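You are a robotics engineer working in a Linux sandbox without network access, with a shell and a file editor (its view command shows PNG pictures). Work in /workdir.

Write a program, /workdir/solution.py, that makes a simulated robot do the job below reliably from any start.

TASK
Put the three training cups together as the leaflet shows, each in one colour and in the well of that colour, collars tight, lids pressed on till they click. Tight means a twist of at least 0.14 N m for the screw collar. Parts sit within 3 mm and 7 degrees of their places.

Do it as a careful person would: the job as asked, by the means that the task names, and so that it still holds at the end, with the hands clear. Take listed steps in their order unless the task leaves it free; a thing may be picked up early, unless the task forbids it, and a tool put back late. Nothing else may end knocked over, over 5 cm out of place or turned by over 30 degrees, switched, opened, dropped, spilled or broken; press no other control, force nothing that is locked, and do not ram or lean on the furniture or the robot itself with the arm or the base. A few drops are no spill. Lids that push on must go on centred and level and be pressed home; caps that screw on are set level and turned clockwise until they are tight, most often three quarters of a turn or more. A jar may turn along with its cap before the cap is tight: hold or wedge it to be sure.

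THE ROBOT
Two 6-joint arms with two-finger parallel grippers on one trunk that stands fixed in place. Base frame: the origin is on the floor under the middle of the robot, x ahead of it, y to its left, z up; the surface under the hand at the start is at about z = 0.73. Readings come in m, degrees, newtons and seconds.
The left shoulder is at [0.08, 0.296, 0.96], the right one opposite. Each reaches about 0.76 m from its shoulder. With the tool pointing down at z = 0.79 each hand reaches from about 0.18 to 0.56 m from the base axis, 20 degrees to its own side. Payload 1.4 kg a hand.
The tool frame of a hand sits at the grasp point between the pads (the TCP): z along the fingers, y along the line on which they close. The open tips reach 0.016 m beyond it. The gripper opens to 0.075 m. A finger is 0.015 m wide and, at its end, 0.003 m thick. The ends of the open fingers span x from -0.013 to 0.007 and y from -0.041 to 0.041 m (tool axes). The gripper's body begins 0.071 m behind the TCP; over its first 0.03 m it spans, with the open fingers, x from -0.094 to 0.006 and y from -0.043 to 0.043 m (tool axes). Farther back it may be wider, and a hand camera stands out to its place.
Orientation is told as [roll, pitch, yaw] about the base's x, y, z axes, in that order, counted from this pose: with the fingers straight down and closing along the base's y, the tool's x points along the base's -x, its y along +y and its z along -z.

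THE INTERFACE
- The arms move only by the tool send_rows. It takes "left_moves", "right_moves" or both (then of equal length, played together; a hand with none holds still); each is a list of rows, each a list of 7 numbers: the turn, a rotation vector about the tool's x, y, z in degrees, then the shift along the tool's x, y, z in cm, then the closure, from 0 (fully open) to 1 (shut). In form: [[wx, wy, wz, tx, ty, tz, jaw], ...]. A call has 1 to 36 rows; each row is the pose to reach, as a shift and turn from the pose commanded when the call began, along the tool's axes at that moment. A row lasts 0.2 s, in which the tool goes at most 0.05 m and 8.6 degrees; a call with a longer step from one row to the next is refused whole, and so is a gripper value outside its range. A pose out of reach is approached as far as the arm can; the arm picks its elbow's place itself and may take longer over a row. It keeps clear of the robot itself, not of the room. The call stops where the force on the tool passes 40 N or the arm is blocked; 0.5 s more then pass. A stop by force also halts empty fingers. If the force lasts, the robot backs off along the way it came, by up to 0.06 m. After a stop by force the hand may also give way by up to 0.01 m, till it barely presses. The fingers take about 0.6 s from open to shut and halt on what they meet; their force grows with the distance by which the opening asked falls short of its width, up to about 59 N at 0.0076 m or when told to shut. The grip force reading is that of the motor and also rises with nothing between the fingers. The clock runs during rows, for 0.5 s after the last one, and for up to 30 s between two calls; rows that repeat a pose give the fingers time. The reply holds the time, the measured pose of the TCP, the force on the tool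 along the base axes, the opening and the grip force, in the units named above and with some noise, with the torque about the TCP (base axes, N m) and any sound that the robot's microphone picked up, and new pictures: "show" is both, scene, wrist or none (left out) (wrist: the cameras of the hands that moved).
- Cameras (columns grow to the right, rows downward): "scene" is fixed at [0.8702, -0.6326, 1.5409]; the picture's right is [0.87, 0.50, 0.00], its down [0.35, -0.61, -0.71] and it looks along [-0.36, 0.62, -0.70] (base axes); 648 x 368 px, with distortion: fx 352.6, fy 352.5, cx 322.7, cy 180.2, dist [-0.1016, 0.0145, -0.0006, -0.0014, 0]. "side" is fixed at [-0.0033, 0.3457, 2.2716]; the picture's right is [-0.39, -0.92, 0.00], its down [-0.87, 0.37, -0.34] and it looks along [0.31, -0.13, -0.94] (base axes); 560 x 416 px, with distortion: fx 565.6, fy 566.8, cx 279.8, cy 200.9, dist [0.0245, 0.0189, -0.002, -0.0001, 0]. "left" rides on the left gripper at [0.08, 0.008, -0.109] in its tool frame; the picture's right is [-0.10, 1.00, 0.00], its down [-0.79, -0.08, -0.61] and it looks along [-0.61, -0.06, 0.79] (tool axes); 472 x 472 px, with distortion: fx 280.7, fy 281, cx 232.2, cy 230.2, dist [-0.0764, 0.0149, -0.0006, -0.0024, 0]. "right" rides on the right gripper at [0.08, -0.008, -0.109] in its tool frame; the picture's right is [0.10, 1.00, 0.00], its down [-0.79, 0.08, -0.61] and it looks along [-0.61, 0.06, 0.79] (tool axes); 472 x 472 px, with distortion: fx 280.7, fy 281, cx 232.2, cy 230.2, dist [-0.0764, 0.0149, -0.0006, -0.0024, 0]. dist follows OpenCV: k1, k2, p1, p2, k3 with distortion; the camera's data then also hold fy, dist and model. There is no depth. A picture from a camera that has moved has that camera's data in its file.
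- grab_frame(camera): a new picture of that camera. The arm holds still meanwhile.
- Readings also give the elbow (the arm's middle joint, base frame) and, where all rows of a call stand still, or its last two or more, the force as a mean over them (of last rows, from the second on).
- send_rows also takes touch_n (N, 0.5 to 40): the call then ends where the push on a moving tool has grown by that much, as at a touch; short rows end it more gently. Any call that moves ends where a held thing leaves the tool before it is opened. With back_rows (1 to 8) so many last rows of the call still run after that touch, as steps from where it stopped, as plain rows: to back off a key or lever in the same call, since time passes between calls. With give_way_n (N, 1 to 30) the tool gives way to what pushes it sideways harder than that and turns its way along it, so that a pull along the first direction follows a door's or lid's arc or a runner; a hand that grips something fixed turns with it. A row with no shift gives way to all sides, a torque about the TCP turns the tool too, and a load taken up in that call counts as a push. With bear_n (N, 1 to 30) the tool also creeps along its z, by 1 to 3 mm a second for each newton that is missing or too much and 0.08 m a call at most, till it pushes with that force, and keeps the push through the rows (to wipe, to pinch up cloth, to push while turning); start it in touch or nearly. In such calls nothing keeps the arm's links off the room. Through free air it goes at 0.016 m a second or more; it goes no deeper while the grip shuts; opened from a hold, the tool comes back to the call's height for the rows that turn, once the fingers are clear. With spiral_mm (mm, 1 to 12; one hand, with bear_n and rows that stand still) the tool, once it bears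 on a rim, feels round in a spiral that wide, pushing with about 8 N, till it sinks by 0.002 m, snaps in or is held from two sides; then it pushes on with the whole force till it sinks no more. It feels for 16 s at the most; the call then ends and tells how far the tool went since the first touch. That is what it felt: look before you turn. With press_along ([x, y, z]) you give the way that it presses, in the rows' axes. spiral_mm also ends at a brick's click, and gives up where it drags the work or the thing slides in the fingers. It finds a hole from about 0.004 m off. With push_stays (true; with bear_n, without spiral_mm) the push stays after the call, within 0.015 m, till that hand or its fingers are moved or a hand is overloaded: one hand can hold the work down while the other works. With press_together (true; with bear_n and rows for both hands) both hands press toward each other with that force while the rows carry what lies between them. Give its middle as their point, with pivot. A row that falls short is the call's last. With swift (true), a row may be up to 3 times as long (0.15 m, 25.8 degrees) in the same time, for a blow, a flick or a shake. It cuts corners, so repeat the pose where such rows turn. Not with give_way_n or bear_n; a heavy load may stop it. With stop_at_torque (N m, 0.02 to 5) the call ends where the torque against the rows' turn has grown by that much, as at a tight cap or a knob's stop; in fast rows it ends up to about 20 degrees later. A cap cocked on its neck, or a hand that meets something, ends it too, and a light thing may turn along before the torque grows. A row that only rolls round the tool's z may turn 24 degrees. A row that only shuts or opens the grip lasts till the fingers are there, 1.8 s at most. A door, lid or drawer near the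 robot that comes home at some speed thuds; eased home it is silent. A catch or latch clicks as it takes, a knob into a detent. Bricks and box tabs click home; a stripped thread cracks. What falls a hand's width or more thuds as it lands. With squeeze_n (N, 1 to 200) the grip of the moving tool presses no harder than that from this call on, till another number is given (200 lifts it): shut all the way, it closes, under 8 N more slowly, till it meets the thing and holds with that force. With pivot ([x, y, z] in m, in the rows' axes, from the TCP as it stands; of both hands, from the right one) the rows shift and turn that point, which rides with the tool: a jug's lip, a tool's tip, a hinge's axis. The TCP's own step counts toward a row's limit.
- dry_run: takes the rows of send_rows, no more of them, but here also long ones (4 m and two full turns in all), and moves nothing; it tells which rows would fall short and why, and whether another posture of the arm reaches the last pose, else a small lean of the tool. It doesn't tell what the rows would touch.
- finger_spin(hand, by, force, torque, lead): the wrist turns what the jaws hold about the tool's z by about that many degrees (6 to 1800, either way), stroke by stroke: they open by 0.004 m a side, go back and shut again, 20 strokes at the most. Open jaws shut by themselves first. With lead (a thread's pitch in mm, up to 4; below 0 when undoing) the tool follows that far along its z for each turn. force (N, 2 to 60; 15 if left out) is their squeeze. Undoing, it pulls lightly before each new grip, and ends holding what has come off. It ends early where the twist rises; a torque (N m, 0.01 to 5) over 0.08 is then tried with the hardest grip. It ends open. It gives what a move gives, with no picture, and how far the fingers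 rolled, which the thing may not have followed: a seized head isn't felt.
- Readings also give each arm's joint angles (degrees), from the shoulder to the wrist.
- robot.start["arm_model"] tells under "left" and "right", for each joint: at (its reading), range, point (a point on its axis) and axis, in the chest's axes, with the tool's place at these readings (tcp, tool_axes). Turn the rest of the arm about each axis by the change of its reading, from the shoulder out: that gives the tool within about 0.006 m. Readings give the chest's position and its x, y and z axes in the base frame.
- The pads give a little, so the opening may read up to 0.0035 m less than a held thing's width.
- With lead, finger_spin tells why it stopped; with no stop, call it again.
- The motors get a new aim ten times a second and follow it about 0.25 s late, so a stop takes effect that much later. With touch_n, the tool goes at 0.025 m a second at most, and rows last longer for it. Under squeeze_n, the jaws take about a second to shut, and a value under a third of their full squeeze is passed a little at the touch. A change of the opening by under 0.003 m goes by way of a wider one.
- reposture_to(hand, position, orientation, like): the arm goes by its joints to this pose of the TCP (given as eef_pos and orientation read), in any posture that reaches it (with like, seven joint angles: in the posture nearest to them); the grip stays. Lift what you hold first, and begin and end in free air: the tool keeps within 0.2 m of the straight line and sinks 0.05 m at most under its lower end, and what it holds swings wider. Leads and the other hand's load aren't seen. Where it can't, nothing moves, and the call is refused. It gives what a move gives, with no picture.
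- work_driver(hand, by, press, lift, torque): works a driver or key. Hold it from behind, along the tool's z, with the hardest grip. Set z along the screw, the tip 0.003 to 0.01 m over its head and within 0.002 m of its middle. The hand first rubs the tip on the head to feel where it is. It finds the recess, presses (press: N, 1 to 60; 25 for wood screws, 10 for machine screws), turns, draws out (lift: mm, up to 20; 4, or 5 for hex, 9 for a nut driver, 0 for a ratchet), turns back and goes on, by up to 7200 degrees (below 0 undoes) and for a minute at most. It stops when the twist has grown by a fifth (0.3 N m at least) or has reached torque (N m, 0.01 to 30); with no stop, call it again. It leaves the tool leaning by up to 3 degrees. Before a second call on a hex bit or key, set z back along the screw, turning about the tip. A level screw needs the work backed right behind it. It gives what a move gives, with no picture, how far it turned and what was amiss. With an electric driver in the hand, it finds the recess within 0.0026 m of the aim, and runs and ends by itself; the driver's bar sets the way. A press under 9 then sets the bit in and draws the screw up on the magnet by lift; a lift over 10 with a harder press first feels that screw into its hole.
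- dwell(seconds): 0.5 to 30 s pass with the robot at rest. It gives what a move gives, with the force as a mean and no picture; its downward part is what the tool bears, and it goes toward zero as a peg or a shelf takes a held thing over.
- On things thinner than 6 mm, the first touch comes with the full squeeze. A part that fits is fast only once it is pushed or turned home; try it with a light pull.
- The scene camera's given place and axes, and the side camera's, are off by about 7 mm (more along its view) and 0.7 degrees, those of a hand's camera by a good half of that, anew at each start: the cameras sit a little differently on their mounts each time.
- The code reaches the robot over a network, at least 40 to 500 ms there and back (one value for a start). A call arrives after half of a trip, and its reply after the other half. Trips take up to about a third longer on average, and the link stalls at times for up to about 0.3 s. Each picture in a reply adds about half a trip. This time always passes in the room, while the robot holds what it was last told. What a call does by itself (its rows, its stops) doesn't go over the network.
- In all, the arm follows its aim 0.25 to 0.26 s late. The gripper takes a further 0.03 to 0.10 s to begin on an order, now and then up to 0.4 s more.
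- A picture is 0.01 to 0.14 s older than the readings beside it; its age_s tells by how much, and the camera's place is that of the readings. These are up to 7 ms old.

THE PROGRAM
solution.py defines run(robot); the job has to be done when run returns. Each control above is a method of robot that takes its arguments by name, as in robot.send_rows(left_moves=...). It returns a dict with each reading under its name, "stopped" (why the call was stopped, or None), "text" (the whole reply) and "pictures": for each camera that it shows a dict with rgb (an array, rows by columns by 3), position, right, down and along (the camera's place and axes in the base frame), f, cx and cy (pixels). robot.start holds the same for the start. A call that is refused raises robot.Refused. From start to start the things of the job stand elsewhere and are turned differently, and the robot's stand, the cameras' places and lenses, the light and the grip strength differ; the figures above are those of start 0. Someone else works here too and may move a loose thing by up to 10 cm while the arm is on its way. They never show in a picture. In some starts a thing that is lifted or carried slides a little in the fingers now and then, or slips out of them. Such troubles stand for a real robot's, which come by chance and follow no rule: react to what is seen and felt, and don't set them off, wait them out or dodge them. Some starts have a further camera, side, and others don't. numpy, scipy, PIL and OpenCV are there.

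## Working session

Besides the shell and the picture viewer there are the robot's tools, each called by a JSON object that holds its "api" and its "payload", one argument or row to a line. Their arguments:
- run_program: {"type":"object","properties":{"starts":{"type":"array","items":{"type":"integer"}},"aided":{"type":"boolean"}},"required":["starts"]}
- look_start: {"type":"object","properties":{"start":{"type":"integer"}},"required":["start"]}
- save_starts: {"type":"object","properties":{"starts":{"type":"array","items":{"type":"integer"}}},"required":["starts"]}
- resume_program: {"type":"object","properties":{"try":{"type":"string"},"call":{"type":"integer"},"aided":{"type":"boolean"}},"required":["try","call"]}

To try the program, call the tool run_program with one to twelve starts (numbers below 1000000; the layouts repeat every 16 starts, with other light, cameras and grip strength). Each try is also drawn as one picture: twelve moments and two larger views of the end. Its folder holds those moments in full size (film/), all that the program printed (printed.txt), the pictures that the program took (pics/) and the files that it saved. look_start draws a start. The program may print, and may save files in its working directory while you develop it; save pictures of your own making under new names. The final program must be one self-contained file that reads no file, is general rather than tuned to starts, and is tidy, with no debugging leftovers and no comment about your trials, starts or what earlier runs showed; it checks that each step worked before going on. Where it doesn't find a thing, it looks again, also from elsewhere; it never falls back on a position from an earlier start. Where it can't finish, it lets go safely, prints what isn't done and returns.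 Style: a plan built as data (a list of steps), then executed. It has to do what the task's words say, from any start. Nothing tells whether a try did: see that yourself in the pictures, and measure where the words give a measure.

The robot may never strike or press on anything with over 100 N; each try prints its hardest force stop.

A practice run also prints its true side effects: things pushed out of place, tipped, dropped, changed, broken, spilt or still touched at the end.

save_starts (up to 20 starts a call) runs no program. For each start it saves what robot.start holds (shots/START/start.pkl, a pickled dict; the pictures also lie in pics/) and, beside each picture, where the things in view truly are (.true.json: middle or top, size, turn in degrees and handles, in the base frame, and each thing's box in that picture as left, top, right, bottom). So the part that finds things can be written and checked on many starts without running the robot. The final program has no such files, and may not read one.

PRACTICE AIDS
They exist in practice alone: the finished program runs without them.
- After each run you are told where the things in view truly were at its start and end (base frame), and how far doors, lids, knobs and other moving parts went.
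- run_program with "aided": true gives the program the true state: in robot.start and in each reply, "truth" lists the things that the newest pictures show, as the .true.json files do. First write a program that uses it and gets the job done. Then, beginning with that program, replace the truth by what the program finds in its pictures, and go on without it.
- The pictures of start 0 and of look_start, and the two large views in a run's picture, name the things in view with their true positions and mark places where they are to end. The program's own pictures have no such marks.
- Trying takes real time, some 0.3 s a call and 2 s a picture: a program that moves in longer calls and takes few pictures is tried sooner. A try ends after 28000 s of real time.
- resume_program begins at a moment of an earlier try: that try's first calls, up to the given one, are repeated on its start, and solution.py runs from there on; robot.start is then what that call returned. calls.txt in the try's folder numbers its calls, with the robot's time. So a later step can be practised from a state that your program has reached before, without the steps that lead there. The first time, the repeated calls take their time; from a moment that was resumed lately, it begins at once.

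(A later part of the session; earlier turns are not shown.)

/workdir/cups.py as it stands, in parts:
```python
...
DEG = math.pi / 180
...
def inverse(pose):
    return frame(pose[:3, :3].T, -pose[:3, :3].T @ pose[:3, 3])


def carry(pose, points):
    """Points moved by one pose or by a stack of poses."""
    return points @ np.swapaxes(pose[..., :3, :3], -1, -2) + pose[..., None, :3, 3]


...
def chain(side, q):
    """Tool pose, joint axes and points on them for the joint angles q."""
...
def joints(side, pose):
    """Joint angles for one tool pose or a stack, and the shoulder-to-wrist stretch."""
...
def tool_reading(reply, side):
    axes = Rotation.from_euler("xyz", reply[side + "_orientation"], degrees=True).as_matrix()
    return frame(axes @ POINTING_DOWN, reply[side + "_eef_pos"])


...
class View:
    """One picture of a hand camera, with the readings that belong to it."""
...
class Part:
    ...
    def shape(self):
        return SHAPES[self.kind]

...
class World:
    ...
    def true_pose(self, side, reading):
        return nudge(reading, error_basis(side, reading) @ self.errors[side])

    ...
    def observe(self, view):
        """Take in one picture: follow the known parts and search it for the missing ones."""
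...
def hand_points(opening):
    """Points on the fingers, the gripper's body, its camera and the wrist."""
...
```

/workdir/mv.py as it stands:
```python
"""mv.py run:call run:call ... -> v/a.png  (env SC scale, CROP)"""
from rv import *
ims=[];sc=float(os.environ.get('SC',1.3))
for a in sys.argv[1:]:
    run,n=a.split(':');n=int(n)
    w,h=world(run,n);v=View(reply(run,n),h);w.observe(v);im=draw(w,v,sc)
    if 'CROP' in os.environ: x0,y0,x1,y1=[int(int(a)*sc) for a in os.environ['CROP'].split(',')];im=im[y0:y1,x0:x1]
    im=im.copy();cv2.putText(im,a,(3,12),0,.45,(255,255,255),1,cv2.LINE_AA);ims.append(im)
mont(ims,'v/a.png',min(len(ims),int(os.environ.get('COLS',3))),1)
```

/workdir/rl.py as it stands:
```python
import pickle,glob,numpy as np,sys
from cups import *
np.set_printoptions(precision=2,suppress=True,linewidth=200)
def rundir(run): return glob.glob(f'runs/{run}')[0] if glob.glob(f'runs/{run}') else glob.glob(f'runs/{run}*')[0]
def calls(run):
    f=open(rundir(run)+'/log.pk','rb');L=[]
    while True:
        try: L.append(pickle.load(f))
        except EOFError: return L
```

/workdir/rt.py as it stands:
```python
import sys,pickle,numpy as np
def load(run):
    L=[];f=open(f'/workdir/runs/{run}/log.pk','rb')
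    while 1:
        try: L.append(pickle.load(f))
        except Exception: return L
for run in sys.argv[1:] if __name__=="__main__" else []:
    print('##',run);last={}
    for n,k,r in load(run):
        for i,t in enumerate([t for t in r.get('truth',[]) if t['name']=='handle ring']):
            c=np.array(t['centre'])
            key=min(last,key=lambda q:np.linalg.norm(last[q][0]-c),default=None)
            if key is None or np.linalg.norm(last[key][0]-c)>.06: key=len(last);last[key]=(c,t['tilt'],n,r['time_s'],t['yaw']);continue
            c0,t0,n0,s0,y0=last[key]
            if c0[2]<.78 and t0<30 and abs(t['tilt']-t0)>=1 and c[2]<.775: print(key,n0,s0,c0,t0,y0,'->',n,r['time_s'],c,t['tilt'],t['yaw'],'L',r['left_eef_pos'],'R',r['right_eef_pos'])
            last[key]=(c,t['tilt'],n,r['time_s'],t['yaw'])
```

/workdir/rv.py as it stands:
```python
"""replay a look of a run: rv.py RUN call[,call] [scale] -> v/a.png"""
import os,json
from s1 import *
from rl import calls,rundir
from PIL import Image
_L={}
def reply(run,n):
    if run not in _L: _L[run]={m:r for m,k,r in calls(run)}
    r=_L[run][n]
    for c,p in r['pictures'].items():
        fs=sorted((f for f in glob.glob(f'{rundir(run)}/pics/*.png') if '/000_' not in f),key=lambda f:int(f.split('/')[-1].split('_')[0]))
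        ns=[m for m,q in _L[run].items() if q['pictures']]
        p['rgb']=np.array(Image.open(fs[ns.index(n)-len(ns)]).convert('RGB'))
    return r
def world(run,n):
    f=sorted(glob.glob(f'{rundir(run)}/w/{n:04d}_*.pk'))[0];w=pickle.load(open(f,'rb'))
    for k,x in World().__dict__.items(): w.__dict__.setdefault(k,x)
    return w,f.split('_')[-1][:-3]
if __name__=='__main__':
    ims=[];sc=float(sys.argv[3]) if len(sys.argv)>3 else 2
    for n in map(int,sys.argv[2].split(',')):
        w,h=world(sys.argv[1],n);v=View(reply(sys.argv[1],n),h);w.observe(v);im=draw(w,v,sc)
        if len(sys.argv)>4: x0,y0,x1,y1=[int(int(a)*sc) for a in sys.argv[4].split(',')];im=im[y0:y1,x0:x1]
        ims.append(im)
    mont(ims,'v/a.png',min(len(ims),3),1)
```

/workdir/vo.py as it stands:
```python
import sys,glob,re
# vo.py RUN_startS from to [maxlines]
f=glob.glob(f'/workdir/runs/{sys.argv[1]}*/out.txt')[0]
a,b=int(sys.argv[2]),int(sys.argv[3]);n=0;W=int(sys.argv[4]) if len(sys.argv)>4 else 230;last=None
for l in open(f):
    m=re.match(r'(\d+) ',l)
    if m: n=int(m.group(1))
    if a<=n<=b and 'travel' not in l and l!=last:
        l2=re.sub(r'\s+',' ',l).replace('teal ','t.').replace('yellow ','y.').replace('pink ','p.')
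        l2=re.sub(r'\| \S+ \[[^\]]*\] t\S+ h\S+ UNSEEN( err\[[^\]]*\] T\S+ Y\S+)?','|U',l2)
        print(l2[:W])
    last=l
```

```bash
cd /workdir; sed -n 95,213p src/p1_geo.py
```

```text
    return np.r_[pose[:3, 3] - base[:3, 3], turn_vector(pose[:3, :3] @ base[:3, :3].T)]


def lever(arm):
    """Matrix that turns a step about one point into the step about a point `arm` away."""
    matrix = np.eye(6)
    matrix[:3, 3:] = cross(arm, np.eye(3))
    return matrix


def tilt_of(pose):
    return math.acos(np.clip(pose[2, 2], -1, 1))


def heading_of(pose):
    """Direction of the pose's y axis seen from above, counted from the base's y."""
    return math.atan2(-pose[0, 1], pose[1, 1])


def wrapped(angle, period=2 * math.pi):
    return (angle + period / 2) % period - period / 2


def spread(across, height, tilt, heading):
    """Covariance of a pose from its standard deviations."""
    return np.diag(np.array([across, across, height, tilt, tilt, heading]) ** 2)


# ---------------------------------------------------------------- arm kinematics

SIDES = {"left": 1, "right": -1}
POINTING_DOWN = np.diag([-1.0, 1.0, -1.0])
JOINT_RANGE = np.array([[-148, 148], [-88, 118], [2, 175], [-88, 88], [2, 178], [-118, 118]]) * DEG
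JOINT_STIFFNESS = np.array([80, 80, 80, 10, 5, 5])
UPPER_ARM, FOREARM, WRIST_LINK = 0.264, np.array([0.245, 0.0, 0.06]), 0.074
WRIST_TO_TCP = np.array([-0.044, 0.0, -0.1663])


def shoulder(side):
    return np.array([0.06, 0.3 * SIDES[side], 0.96])


def hand_axes(heading, pitch):
    """Tool axes with the fingers pointing `pitch` out from straight down, toward `heading`."""
    return turn((0, 0, heading)) @ turn((0, -pitch, 0)) @ POINTING_DOWN


def chain(side, q):
    """Tool pose, joint axes and points on them for the joint angles q."""
    sign = SIDES[side]
    links = (((0, 0, -sign), q[0], (0.02, 0, 0)),
             ((0, 1, 0), q[1], (0, 0, UPPER_ARM)),
             ((0, 1, 0), q[2] - math.pi / 2, FOREARM),
             ((0, 1, 0), q[3] - math.pi / 2, (0, 0, -WRIST_LINK)),
             ((sign, 0, 0), q[4] - math.pi / 2, (0, 0, 0)),
             ((0, 0, sign), q[5], WRIST_TO_TCP))
    rotation, point, axes, points = np.eye(3), shoulder(side), [], []
    for axis, angle, link in links:
        axes.append(rotation @ axis)
        points.append(point)
        rotation = rotation @ turn(np.multiply(axis, angle))
        point = point + rotation @ link
    return frame(rotation @ POINTING_DOWN, point), np.array(axes), np.array(points)


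def joints(side, pose):
    """Joint angles for one tool pose or a stack, and the shoulder-to-wrist stretch."""
    sign = SIDES[side]
    axes = pose[..., :3, :3] @ POINTING_DOWN
    wrist = pose[..., :3, 3] - axes @ WRIST_TO_TCP - shoulder(side)
    swing = np.arctan2(wrist[..., 1], wrist[..., 0])
    cos, sin = np.cos(swing)[..., None], np.sin(swing)[..., None]
    ahead = cos * axes[..., 0, :] + sin * axes[..., 1, :]
    aside = cos * axes[..., 1, :] - sin * axes[..., 0, :]
    pitch = np.arctan2(ahead[..., 2], axes[..., 2, 2])
    out = np.hypot(wrist[..., 0], wrist[..., 1]) - 0.02 + WRIST_LINK * np.sin(pitch)
    rise = wrist[..., 2] + WRIST_LINK * np.cos(pitch)
    stretch, fore = np.hypot(out, rise), np.linalg.norm(FOREARM)
    bend = np.arccos(np.clip((stretch ** 2 - UPPER_ARM ** 2 - fore ** 2) / (2 * UPPER_ARM * fore), -1, 1))
    lift = np.arctan2(out, rise) - np.arctan2(fore * np.sin(bend), UPPER_ARM + fore * np.cos(bend))
    elbow = bend + math.atan2(FOREARM[2], FOREARM[0])
    q = np.stack([-sign * swing, lift, elbow, pitch - lift - elbow + math.pi,
                  math.pi / 2 - sign * np.arcsin(np.clip(aside[..., 2], -1, 1)),
                  sign * np.arctan2(aside[..., 0], aside[..., 1])], -1)
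    return q, stretch


def jacobian(side, pose):
    """Step of the tool for each joint's turn (6 x 6), and the joints' points."""
    _, axes, points = chain(side, joints(side, pose)[0])
    return np.r_[cross(axes, pose[:3, 3] - points).T, axes.T], points


def tool_reading(reply, side):
    axes = Rotation.from_euler("xyz", reply[side + "_orientation"], degrees=True).as_matrix()
    return frame(axes @ POINTING_DOWN, reply[side + "_eef_pos"])


# The true tool pose is the reading nudged by error_basis @ errors. The errors are: the
# tool's seat (6), joint zeros (6), sag under gravity (4), the stand (6), and a small
# remainder (6) that is forgotten as the arm moves on.
ERROR_MEAN = np.r_[np.zeros(6), np.array([0, -0.6, 0.6, 1.5, 0.3, 0]) * DEG,
                   np.array([2.2, -2.4, 6.5, 6.3]) * DEG,
                   np.array([6, 0, -8]) * MM, np.array([0, -0.7, 0]) * DEG, np.zeros(6)]
ERROR_SIZE = np.r_[[3 * MM] * 3, [0.5 * DEG] * 3, np.array([0.5, 1, 1, 2.2, 2, 2.2]) * DEG,
                   np.array([1.5, 3, 3.5, 3.5]) * DEG,
                   [7 * MM] * 3, [0.5 * DEG] * 3, [0.6 * MM] * 3, [0.15 * DEG] * 3]
ERROR_COUNT = len(ERROR_MEAN)


def error_basis(side, pose):
    columns, points = jacobian(side, pose)
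    hand = pose[:3, 3] - 0.13 * pose[:3, 2]
    loads = ((1, (0.6 * points[2] + 0.5 * points[3] + 0.5 * hand) / 1.6),
             (2, (points[3] + hand) / 2), (3, hand), (4, hand))
    sag = [columns[:, j] * (cross(centre - points[j], -UP) @ columns[3:, j]) for j, centre in loads]
    return np.c_[np.kron(np.eye(2), pose[:3, :3]), columns, np.array(sag).T,
                 lever(pose[:3, 3] - points[0]), np.eye(6)]
```

```bash
cd /workdir; export OMP_NUM_THREADS=1 OPENBLAS_NUM_THREADS=1; cat > s14.py <<'EOF'
from cups import *
from rt import load
np.set_printoptions(precision=3,suppress=True,linewidth=200)
import sys
for a in sys.argv[1:]:
    run,n,side=a.split(':')
    for m,k,r in load(run):
        if m==int(n):
            M=tool_reading(r,side);q,d=joints(side,M);_,ax,P=chain(side,q)
            print(a,'q',q/DEG,'tcp',M[:3,3],'axes x',M[:3,0],'y',M[:3,1],'z',M[:3,2]);print('   elbow',P[2],'w1',P[3],'w2',P[4],'F',r[side+'_contact_force'],'T',r[side+'_wrist_torque'])
EOF
python3 s14.py 024_start10:145:left 024_start10:146:left 024_start15:149:left 024_start15:150:left 024_start15:137:left 024_start1:479:right; python3 vo.py 024_start1 474 482; grep -n "^47[5-9] .*travel" runs/024_start1/out.txt; ls runs/024_start15/film; python3 mv.py 024_start15:134 024_start15:149 024_start1:478
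```

```text
024_start10:145:left q [ 30.649  64.624 123.577  82.671 166.752 -90.051] tcp [0.332 0.339 0.823] axes x [ 0.954 -0.299 -0.016] y [-0.014  0.008 -1.   ] z [0.299 0.954 0.003]
   elbow [0.282 0.168 1.073] w1 [0.303 0.156 0.822] w2 [0.24  0.193 0.823] F [-0.9, -1.0, 7.1] T [0.15, 0.19, 0.02]
024_start10:146:left q [ 30.919  66.116 121.737  86.084 166.841 -91.867] tcp [0.336 0.335 0.819] axes x [ 0.948 -0.303 -0.099] y [-0.09   0.045 -0.995] z [0.305 0.952 0.016]
   elbow [0.284 0.166 1.067] w1 [0.307 0.152 0.816] w2 [0.243 0.19  0.821] F [0.7, -0.9, 11.7] T [0.3, 0.48, -0.03]
024_start15:149:left q [-17.936  65.2   121.898  80.999  12.125  89.36 ] tcp [0.325 0.205 0.819] axes x [0.994 0.101 0.044] y [-0.043 -0.011  0.999] z [ 0.101 -0.995 -0.007]
   elbow [0.307 0.38  1.071] w1 [0.335 0.389 0.82 ] w2 [0.265 0.366 0.818] F [0.1, -0.2, 5.9] T [-0.08, 0.22, -0.03]
024_start15:150:left q [-18.115  66.014 122.018  79.82   10.734  93.81 ] tcp [0.327 0.207 0.811] axes x [ 0.991  0.129 -0.03 ] y [ 0.03  -0.003  1.   ] z [ 0.129 -0.992 -0.007]
   elbow [0.308 0.381 1.067] w1 [0.332 0.389 0.816] w2 [0.262 0.366 0.814] F [1.0, -1.5, 9.8] T [-0.17, 0.52, -0.01]
024_start15:137:left q [  2.53   38.494 110.784  29.855  59.852  12.723] tcp [0.377 0.194 0.773] axes x [-0.984 -0.147  0.096] y [-0.175  0.852 -0.493] z [-0.009 -0.502 -0.865]
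   elbow [0.244 0.292 1.167] w1 [0.421 0.284 0.987] w2 [0.422 0.284 0.913] F [-2.4, 3.2, 6.6] T [-0.25, -0.93, 0.39]
024_start1:479:right q [-13.56   61.061  64.916  23.895 107.884  28.466] tcp [ 0.608 -0.464  0.766] axes x [-0.561  0.602 -0.568] y [0.729 0.685 0.006] z [ 0.392 -0.411 -0.823]
   elbow [ 0.304 -0.359  1.088] w1 [ 0.531 -0.414  0.992] w2 [ 0.567 -0.422  0.928] F [2.4, 0.2, 1.1] T [0.05, 0.02, 0.06]
474 1310s creep [-0.4 1.0 -3.6] [0.1 0.2 0.1] F [-1.4, 0.5, 0.5] 
475 1311s look l | y.collar [510.1 93.6 834.4] t0.4 h45 q0.75/75 err[6.1 3.7 -0.1] T0 Y-79.0 | y.ring [510.3 92.9 828.2] t0.5 h64 q0.73/98 err[6.4 3.8 1.7] T0 Y-116.0 | y.cup [509.9 93.1 748.1] t0.4 h-46 q0.89/33 err[5.8 3.4 0.1] 
476 1314s creep [0.5 0.4 -0.8] [-0.0 0.1 -0.0] F [1.7, -1.3, 0.5] 
477 1316s closed 51.6 
481 1328s twist 0.00 1.00 F28 {'stop_at_torque': 0.2} False 
476:475 1257s     travel l [280.0 520.0 980.0] q[67 90  0] d0.394 lean10 [-1.4 -2.1 1.0]
477:477 1262s     travel r [605.5 -447.3 793.3] q[ 39 109  38] d0.484 lean30 [2.3 -1.0 -5.0]
00_0s.png
01_65s.png
02_118s.png
03_197s.png
04_326s.png
05_463s.png
06_719s.png
07_940s.png
08_1161s.png
09_1428s.png
10_1678s.png
11_2000s.png
```

```bash
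cd /workdir; sed -i "s#f=glob.glob(f'/workdir/runs/{sys.argv\[1\]}\*/out.txt')\[0\]#f=f'/workdir/runs/{sys.argv[1]}/out.txt'#" vo.py; python3 vo.py 024_start1 474 482;  python3 - <<'EOF'
import cv2,numpy as np
a=[cv2.imread(f'/workdir/runs/024_start15/film/{n}.png') for n in ('03_197s','05_463s')]
print(a[0].shape)
cv2.imwrite('/workdir/v/b.png',np.hstack([cv2.resize(x,None,fx=1.4,fy=1.4) for x in a]))
EOF
```

```text
474 1252s ===== 13 set the collar on the y.cup real 1586 cpu 213 
474 1252s plan t y.collar [624.4 -472.1 730.1] t0.6 h21 UNSEEN err[12.2 -2.1 0.6] T0 Y-19.0 r [620.7 -467.4 750.2] q[ 39 109 36] d0.498 lean30 b30 w52 c1.4 -> False 
478 1263s look r | y.collar [624.3 -472.1 730.1] t0.4 h25 q0.62/114 err[12.2 -2.1 0.6] T0 Y-19.0 |U 
479 1266s !! stopped in row 15 (right hand): the force on the tool passed its limit at 40 N (the readings are from after the stop); the commanded pose is now the measured one 
479 1266s PRINT set the collar on the y.cup: the right arm did not get through: stopped in row 15 (right hand): the force on the tool passed its limit at 40 N (the readings are from after the stop); the commanded pose is now the m
481 1270s plan t y.collar [624.3 -472.1 730.1] t0.4 h25 q0.62/114 err[12.2 -2.1 0.6] T0 Y-19.0 r [620.4 -467.7 750.1] q[ 37 107 32] d0.495 lean30 b30 w52 c1.3 -> False 
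(400, 640, 3)
```

View /workdir/v/a.png

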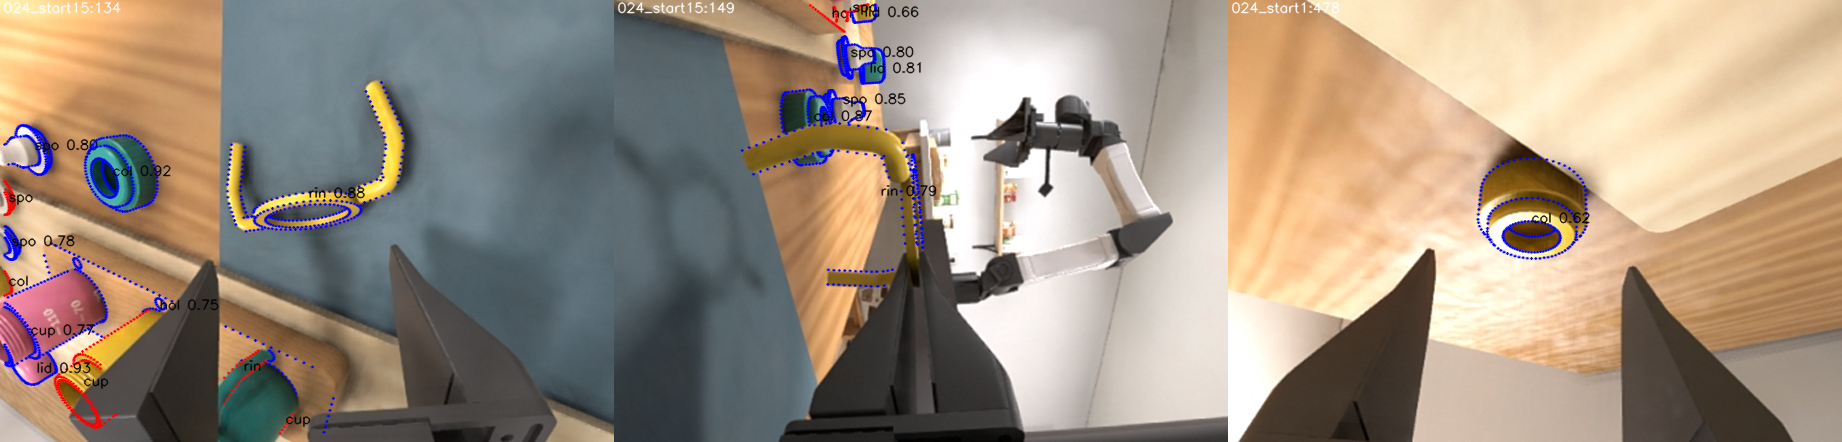

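View /workdir/v/b.png

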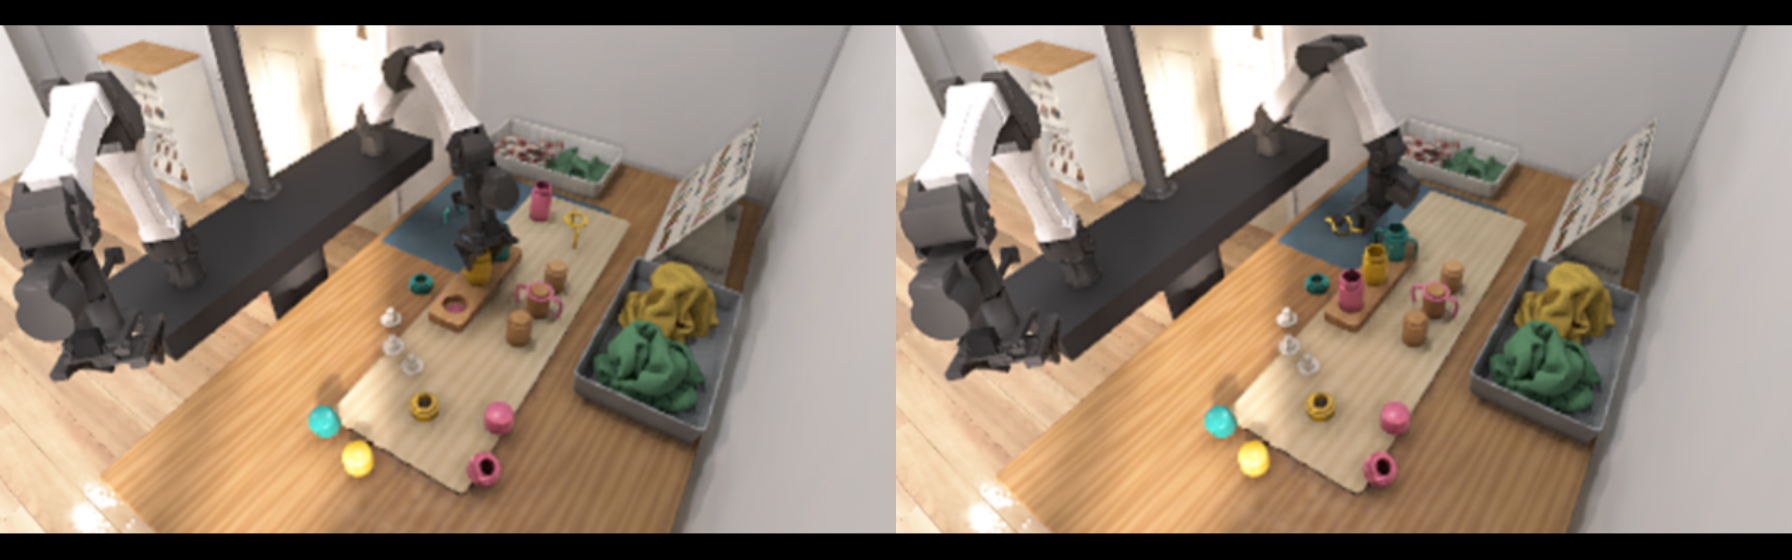

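```bash
cd /workdir; python3 vo.py 024_start1 481 492; echo; python3 vo.py 024_start1 172 275 250 | grep -v "creep" | cut -c1-250; python3 - <<'EOF'
from rt import load
for m,k,r in load('024_start1'):
    if m in (188,210,230): print([l for l in r['text'].split('\n') if 'reach' in l], r['right_joint angles'],r['right_eef_pos'],len(k['right_moves']))
EOF
```

```text
481 1270s plan t y.collar [624.3 -472.1 730.1] t0.4 h25 q0.62/114 err[12.2 -2.1 0.6] T0 Y-19.0 r [620.4 -467.7 750.1] q[ 37 107 32] d0.495 lean30 b30 w52 c1.3 -> False 
483 1272s regain None 
485 1274s look r | y.collar [623.7 -472.1 730.3] t0.3 h25 q0.68/114 err[11.6 -2.2 0.8] T0 Y-19.0 |U 
486 1279s creep [-0.6 0.5 -1.1] [-0.0 0.2 0.2] F [-0.1, -0.5, 0.6] 
487 1281s closed 52.2 
489 1284s look r | y.collar [620.3 -471.4 773.4] t0.8 h26 q0.75/92 err[13.4 -1.4 1.9] T1 Y-18.0 |U grip [-0.3 0.1 -0.6] [-0.5 -0.1 -1.0] w52.2 
489 1284s placing r [462.2 -11.8 860.7] q[28 85 -8] d0.416 lean30 
491 1292s look r | y.collar [467.5 -10.0 895.4] t0.8 h121 q0.89/91 err[10.6 3.1 -0.1] T1 Y75.0 | y.cup [465.7 -8.1 748.3] t0.2 h-4 q0.87/34 err[9.8 2.0 0.3] T0 Y87.0 grip [-0.2 0.1 -0.7] [-1.1 -0.0 -2.2] w52.2 
492 1295s creep [-0.2 -0.4 -0.3] [0.0 0.0 -0.1] F [-0.9, -1.7, -0.7] 

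173 482s look l | p.ring LOST |U 
175 486s look l +p.ring | p.ring [614.6 -177.4 751.7] t65.9 h27 q0.73/143 | p.cup [464.6 -104.1 748.2] t0.7 h-59 q0.77/111 err[9.8 0.3 0.2] T0 Y168.0 
175 486s plan t p.ring [614.6 -177.4 751.7] t65.9 h27 q0.73/143 r [604.1 -180.8 780.9] q[54 62 61] d0.505 lean30 b90 w4 c11.1 -> [330.0 330.0 782.9] 
179 506s look r ~p.ring +spout ~spout | p.ring [596.7 -161.9 768.2] t64.2 h24 q0.81/165 err[9.9 3.3 1.6] T65 Y26.0 |U 
179 506s plan t p.ring [596.7 -161.9 768.2] t64.2 h24 q0.81/165 err[9.9 3.3 1.6] T65 Y26.0 r [585.5 -165.6 797.0] q[46 58 63] d0.485 lean35 b90 w4 c11.0 -> [330.0 330.0 782.9] 
181 522s look r | p.ring [597.0 -162.5 768.1] t64.2 h24 q0.81/141 err[10.2 2.8 1.4] T65 Y26.0 |U 
185 534s closed 3.9 
187 537s look r | p.ring [592.7 -164.2 791.4] t65.2 h25 q0.79/81 err[10.7 1.1 1.1] T65 Y27.0 |U grip [-1.0 0.1 -0.6] [-0.2 1.7 -0.2] w3.9 
187 537s placing r [310.2 306.5 785.0] q[-66 69 90] d0.450 lean90 
188 547s !! right hand out of reach, approached as far as the arm can: row 36 (row 36: the arm would meet the robot's body; short by 0.019 m and 0.0 degrees) 
188 547s PRINT put the ring on the p.cup: the right arm did not get through: a pose was out of reach 
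189 548s PRINT put aside p.ring 
189 548s placing r [299.1 6.2 784.1] q[-13 64 95] d0.255 lean37 
190 549s regain None 
192 555s look r | p.ring [312.8 12.2 782.0] t64.4 h31 q0.79/79 err[9.6 0.2 0.5] T65 Y34.0 |U grip [-1.1 -0.1 -1.2] [0.0 3.2 -0.1] w3.9 
193 558s let go 
196 562s look r | p.ring [312.1 11.0 756.3] t63.8 h31 q0.82/145 err[10.1 0.9 0.5] T65 Y30.0 |U 
196 562s plan t p.ring [312.1 11.0 756.3] t63.8 h31 q0.82/145 err[10.1 0.9 0.5] T65 Y30.0 r [303.0 3.1 785.0] q[-15 60 93] d0.256 lean40 b90 w4 c11.4 -> [330.0 330.0 782.9] 
199 577s look r | p.ring [312.3 11.1 756.1] t64.0 h30 q0.79/147 err[10.3 1.0 0.3] T65 Y30.0 |U 
201 584s closed 3.5 
203 586s look r | p.ring [309.9 9.1 785.2] t65.6 h30 q0.83/82 err[9.6 0.0 1.0] T66 Y30.0 |U grip [0.2 -0.4 -0.0] [0.8 0.4 0.4] w3.6 
203 586s placing r [312.3 305.1 784.9] q[-67 67 90] d0.453 lean91 
205 593s look r | p.ring [332.8 331.2 808.1] t0.6 h51 q0.85/81 err[6.0 -0.6 0.6] T0 Y49.0 |U grip [-0.7 -0.0 0.9] [-0.1 -0.5 -0.1] w3.6 
206 596s let go 
209 600s look r |U |U 
209 600s plan t p.ring [332.1 330.5 784.8] t0.2 h51 UNSEEN l [329.3 334.3 790.9] q[ 14 57 -70] d0.223 lean35 b35 w56 c1.7 -> False 
210 604s !! right hand out of reach, approached as far as the arm can: row 1 (row 1: the arm would meet the robot's body; short by 0.013 m and 0.0 degrees) 
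210 604s PRINT put the ring on the p.cup: the right arm did not get through: a pose was out of reach 
212 607s plan t p.ring [332.1 330.5 784.8] t0.2 h51 UNSEEN l [329.3 334.3 790.9] q[ 14 57 -70] d0.223 lean35 b35 w56 c1.7 -> False 
213 610s regain None 
214 612s !! right hand out of reach, approached as far as the arm can: row 2 (row 2: the arm would meet the robot's body; short by 0.026 m and 0.0 degrees) 
214 612s PRINT put the ring on the p.cup: the right arm did not get through: a pose was out of reach 
216 614s !! right hand out of reach, approached as far as the arm can: row 3 (row 3: the arm would meet the robot's body; short by 0.005 m and 1.0 degrees) 
216 614s ===== 7 put the ring on the p.cup real 779 cpu 135 
216 614s plan t p.ring [332.1 330.5 784.8] t0.2 h51 UNSEEN l [329.3 334.3 790.9] q[ 14 57 -70] d0.223 lean35 b35 w56 c1.7 -> False 
217 614s !! regain refused it found no way there; nothing moved 
218 618s !! right hand out of reach, approached as far as the arm can: row 1 (row 1: the arm would meet the robot's body; short by 0.013 m and 0.0 degrees) 
218 618s PRINT put the ring on the p.cup: the right arm did not get through: a pose was out of reach 
220 620s !! right hand out of reach, approached as far as the arm can: row 3 (row 3: the arm would meet the robot's body; short by 0.008 m and 1.0 degrees) 
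220 620s plan t p.ring [332.1 330.5 784.8] t0.2 h51 UNSEEN l [329.3 334.3 790.9] q[ 14 57 -70] d0.223 lean35 b35 w56 c1.7 -> False 
221 620s !! regain refused it found no way there; nothing moved 
222 623s !! right hand out of reach, approached as far as the arm can: row 1 (row 1: the arm would meet the robot's body; short by 0.007 m and 2.0 degrees) 
222 623s PRINT put the ring on the p.cup: the right arm did not get through: a pose was out of reach 
224 626s !! right hand out of reach, approached as far as the arm can: row 2 (row 2: the arm would meet the robot's body; short by 0.009 m and 2.0 degrees) 
224 626s plan t p.ring [332.1 330.5 784.8] t0.2 h51 UNSEEN l [329.3 334.3 790.9] q[ 14 57 -70] d0.223 lean35 b35 w56 c1.7 -> False 
225 626s !! regain refused it found no way there; nothing moved 
226 629s !! right hand out of reach, approached as far as the arm can: row 1 (row 1: the arm would meet the robot's body; short by 0.003 m and 2.0 degrees) 
226 629s PRINT put the ring on the p.cup: the right arm did not get through: a pose was out of reach 
228 631s !! right hand out of reach, approached as far as the arm can: row 2 (row 2: the arm would meet the robot's body; short by 0.009 m and 2.0 degrees) 
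228 631s ===== 8 put a spout on the t.cup real 804 cpu 144 
228 631s plan t spout [352.8 -125.0 729.9] t0.1 h1 UNSEEN err[9.7 -0.1 -0.1] T0 Y169.0 l [350.4 -121.3 769.8] q[34 89 -3] d0.454 lean20 b20 w16 c0.0 -> False 
229 631s !! regain refused it found no way there; nothing moved 
230 634s !! right hand out of reach, approached as far as the arm can: row 2 (row 2: the arm would meet the robot's body; short by 0.017 m and 2.0 degrees) 
230 634s PRINT put a spout on the t.cup: the right arm did not get through: a pose was out of reach 
231 635s !! right hand out of reach, approached as far as the arm can: row 3 (row 3: the arm would meet the robot's body; short by 0.005 m and 1.0 degrees) 
231 635s plan t spout [352.8 -125.0 729.9] t0.1 h1 UNSEEN err[9.7 -0.1 -0.1] T0 Y169.0 l [350.4 -121.3 769.8] q[34 89 -3] d0.454 lean20 b20 w16 c0.0 -> False 
232 635s !! regain refused it found no way there; nothing moved 
233 637s !! right hand out of reach, approached as far as the arm can: row 2 (row 2: the arm would meet the robot's body; short by 0.02 m and 2.0 degrees) 
233 637s PRINT put a spout on the t.cup: the right arm did not get through: a pose was out of reach 
234 638s !! right hand out of reach, approached as far as the arm can: row 1 (row 1: the arm would meet the robot's body; short by 0.003 m and 1.0 degrees) 
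234 638s plan t spout [352.8 -125.0 729.9] t0.1 h1 UNSEEN err[9.7 -0.1 -0.1] T0 Y169.0 l [350.4 -121.3 769.8] q[34 89 -3] d0.454 lean20 b20 w16 c0.0 -> False 
235 638s !! regain refused it found no way there; nothing moved 
236 640s !! right hand out of reach, approached as far as the arm can: row 2 (row 2: the arm would meet the robot's body; short by 0.02 m and 2.0 degrees) 
236 640s PRINT put a spout on the t.cup: the right arm did not get through: a pose was out of reach 
237 641s !! right hand out of reach, approached as far as the arm can: row 1 (row 1: the arm would meet the robot's body; short by 0.003 m and 1.0 degrees) 
237 641s ===== 9 put a spout on the y.cup real 820 cpu 147 
237 641s plan t spout [352.8 -125.0 729.9] t0.1 h1 UNSEEN err[9.7 -0.1 -0.1] T0 Y169.0 r [348.9 -127.4 769.8] q[ 7 90 -1] d0.280 lean20 b20 w16 c0.0 -> False 
239 644s !! regain refused it found no way there; nothing moved 
240 646s !! right hand out of reach, approached as far as the arm can: row 2 (row 2: the arm would meet the robot's body; short by 0.014 m and 2.0 degrees) 
240 646s PRINT put a spout on the y.cup: the right arm did not get through: a pose was out of reach 
242 648s !! right hand out of reach, approached as far as the arm can: row 1 (row 1: the arm would meet the robot's body; short by 0.004 m and 1.0 degrees) 
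242 648s plan t spout [352.8 -125.0 729.9] t0.1 h1 UNSEEN err[9.7 -0.1 -0.1] T0 Y169.0 r [348.9 -127.4 769.8] q[ 7 90 -1] d0.280 lean20 b20 w16 c0.0 -> False 
244 650s !! regain refused it found no way there; nothing moved 
245 653s !! right hand out of reach, approached as far as the arm can: row 1 (row 1: the arm would meet the robot's body; short by 0.011 m and 1.0 degrees) 
245 653s PRINT put a spout on the y.cup: the right arm did not get through: a pose was out of reach 
247 655s !! right hand out of reach, approached as far as the arm can: row 1 (row 1: the arm would meet the robot's body; short by 0.003 m and 1.0 degrees) 
247 655s plan t spout [352.8 -125.0 729.9] t0.1 h1 UNSEEN err[9.7 -0.1 -0.1] T0 Y169.0 r [348.9 -127.4 769.8] q[ 7 90 -1] d0.280 lean20 b20 w16 c0.0 -> False 
249 657s !! regain refused it found no way there; nothing moved 
250 660s !! right hand out of reach, approached as far as the arm can: row 1 (row 1: the arm would meet the robot's body; short by 0.01 m and 1.0 degrees) 
250 660s PRINT put a spout on the y.cup: the right arm did not get through: a pose was out of reach 
252 662s !! right hand out of reach, approached as far as the arm can: row 1 (row 1: the arm would meet the robot's body; short by 0.003 m and 1.0 degrees) 
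252 662s ===== 7 put the ring on the p.cup real 841 cpu 152 
252 662s plan t p.ring [332.1 330.5 784.8] t0.2 h51 UNSEEN l [329.3 334.3 790.9] q[ 14 57 -70] d0.223 lean35 b35 w56 c1.7 -> False 
253 662s !! regain refused it found no way there; nothing moved 
254 665s !! right hand out of reach, approached as far as the arm can: row 1 (row 1: the arm would meet the robot's body; short by 0.009 m and 2.0 degrees) 
254 665s PRINT put the ring on the p.cup: the right arm did not get through: a pose was out of reach 
255 666s !! right hand out of reach, approached as far as the arm can: row 1 (row 1: joint 4 at its end (1 is at the shoulder); short by 0.0 m and 7.0 degrees) 
256 667s !! right hand out of reach, approached as far as the arm can: row 1 (row 1: joint 4 at its end (1 is at the shoulder); short by 0.03 m and 0.0 degrees) 
256 667s plan t p.ring [332.1 330.5 784.8] t0.2 h51 UNSEEN l [329.3 334.3 790.9] q[ 14 57 -70] d0.223 lean35 b35 w56 c1.7 -> False 
257 667s !! regain refused it found no way there; nothing moved 
259 678s regain None 
261 683s look l ~p.ring | p.ring [297.1 222.7 756.4] t64.2 h-106 q0.87/182 err[9.3 0.8 0.7] T65 Y74.0 |U 
261 683s plan t p.ring [297.1 222.7 756.4] t64.2 h-106 q0.87/182 err[9.3 0.8 0.7] T65 Y74.0 l [350.8 222.9 754.1] q[ 43 110 85] d0.336 lean23 b45 w8 c11.2 -> False 
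264 701s look l | p.ring [296.7 222.4 756.2] t65.0 h-106 q0.86/193 err[8.9 0.7 0.9] T65 Y74.0 |U 
266 708s closed 10.1 
268 710s look l | p.ring [297.8 219.0 785.2] t68.6 h-102 q0.87/161 err[10.2 2.4 0.3] T68 Y70.0 |U grip [2.5 -3.5 -1.0] [-3.4 -2.1 -4.5] w10.1 
268 710s placing None 
268 710s PRINT put aside p.ring 
268 710s placing l [307.7 -47.3 754.7] q[ 58 108 74] d0.449 lean20 
270 718s look l | p.ring [272.6 -13.5 780.9] t65.0 h-150 q0.79/156 err[7.8 -0.2 0.6] T64 Y29.0 |U grip [2.5 -3.6 -1.1] [-4.3 -1.7 -4.4] w10.0 
271 721s let go 
274 725s look l | p.ring [271.7 -10.7 756.8] t65.3 h-149 q0.81/197 err[7.9 -0.4 1.6] T65 Y31.0 |U 
274 725s plan t p.ring [271.7 -10.7 756.8] t65.3 h-149 q0.81/197 err[7.9 -0.4 1.6] T65 Y31.0 r [312.3 -45.1 755.7] q[30 91 13] d0.362 lean5 b60 w8 c6.3 -> False 
["right hand out of reach, approached as far as the arm can: row 36 (row 36: the arm would meet the robot's body; short by 0.019 m and 0.0 degrees)"] [61.8, 69.0, 0.0, 84.2, -67.9, 73.3, 87.7] [0.2876, 0.3159, 0.8786] 36
["right hand out of reach, approached as far as the arm can: row 1 (row 1: the arm would meet the robot's body; short by 0.013 m and 0.0 degrees)"] [59.2, 78.3, 0.0, 89.4, -81.7, 69.1, 87.8] [0.2826, 0.2689, 0.8006] 36
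["right hand out of reach, approached as far as the arm can: row 2 (row 2: the arm would meet the robot's body; short by 0.017 m and 2.0 degrees)"] [55.8, 69.5, 0.0, 109.1, -89.6, 64.9, 86.6] [0.2722, 0.2078, 0.8095] 35
```

```bash
cd /workdir; cat rv.py; export OMP_NUM_THREADS=1 OPENBLAS_NUM_THREADS=1; python3 - <<'EOF'
from rv import *
from rt import load
np.set_printoptions(precision=1,suppress=True,linewidth=200)
w,h=world('024_start15',134);v=View(reply('024_start15',134),h);w.observe(v)
L={m:r for m,k,r in load('024_start15')}
for n in (135,137):
    T=w.true_pose('left',tool_reading(L[n],'left'))
    H=hand_points(.075)
    for p in (w.parts[1],w.parts[4],w.parts[2]):
        c=carry(inverse(T)@p.pose,p.shape.cloud);d,i=cKDTree(H).query(c);j=d.argmin();print(n,p,'gap %.1f'%(d[j]*1000),'part pt',c[j]*1000,'hand pt',H[i[j]]*1000)
    c=carry(inverse(T)@w.parts[1].pose,w.parts[1].shape.cloud);top=c[w.parts[1].shape.cloud[:,2]>.096];print(top[np.argsort(-top[:,1])[:40:5]]*1000)
EOF
```

```text
"""replay a look of a run: rv.py RUN call[,call] [scale] -> v/a.png"""
import os,json
from s1 import *
from rl import calls,rundir
from PIL import Image
_L={}
def reply(run,n):
    if run not in _L: _L[run]={m:r for m,k,r in calls(run)}
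    r=_L[run][n]
    for c,p in r['pictures'].items():
        fs=sorted((f for f in glob.glob(f'{rundir(run)}/pics/*.png') if '/000_' not in f),key=lambda f:int(f.split('/')[-1].split('_')[0]))
        ns=[m for m,q in _L[run].items() if q['pictures']]
        p['rgb']=np.array(Image.open(fs[ns.index(n)-len(ns)]).convert('RGB'))
    return r
def world(run,n):
    f=sorted(glob.glob(f'{rundir(run)}/w/{n:04d}_*.pk'))[0];w=pickle.load(open(f,'rb'))
    for k,x in World().__dict__.items(): w.__dict__.setdefault(k,x)
    return w,f.split('_')[-1][:-3]
if __name__=='__main__':
    ims=[];sc=float(sys.argv[3]) if len(sys.argv)>3 else 2
    for n in map(int,sys.argv[2].split(',')):
        w,h=world(sys.argv[1],n);v=View(reply(sys.argv[1],n),h);w.observe(v);im=draw(w,v,sc)
        if len(sys.argv)>4: x0,y0,x1,y1=[int(int(a)*sc) for a in sys.argv[4].split(',')];im=im[y0:y1,x0:x1]
        ims.append(im)
    mont(ims,'v/a.png',min(len(ims),3),1)
135 teal cup gap 11.8 part pt [-102.1  -52.9  -62.7] hand pt [-94. -45. -66.]
135 teal ring gap 9.3 part pt [-69.3 -55.  -40.2] hand pt [-61.8 -58.7 -44. ]
135 yellow cup gap 79.0 part pt [ -90.3 -121.6   -5.7] hand pt [-61.8 -58.7 -44. ]
[[-111.3  -52.8  -67.8]
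 [-113.7  -54.   -69.1]
 [-107.3  -55.2  -67.2]
 [-112.5  -56.   -67.7]
 [-116.4  -56.7  -68. ]
 [-100.4  -57.8  -64.5]
 [ -96.5  -59.4  -62.9]
 [-128.6  -60.4  -66.6]]
137 teal cup gap 10.9 part pt [-101.6  -52.1  -62.8] hand pt [-94. -45. -66.]
137 teal ring gap 9.1 part pt [-68.8 -54.2 -40.4] hand pt [-61.8 -58.7 -44. ]
137 yellow cup gap 78.1 part pt [ -89.8 -120.8   -5.7] hand pt [-61.8 -58.7 -44. ]
[[-110.9  -52.   -67.9]
 [-113.3  -53.1  -69.1]
 [-106.9  -54.4  -67.3]
 [-112.1  -55.2  -67.7]
 [-116.   -55.8  -68. ]
 [-100.   -57.   -64.6]
 [ -96.1  -58.6  -63. ]
 [-128.2  -59.5  -66.6]]
```

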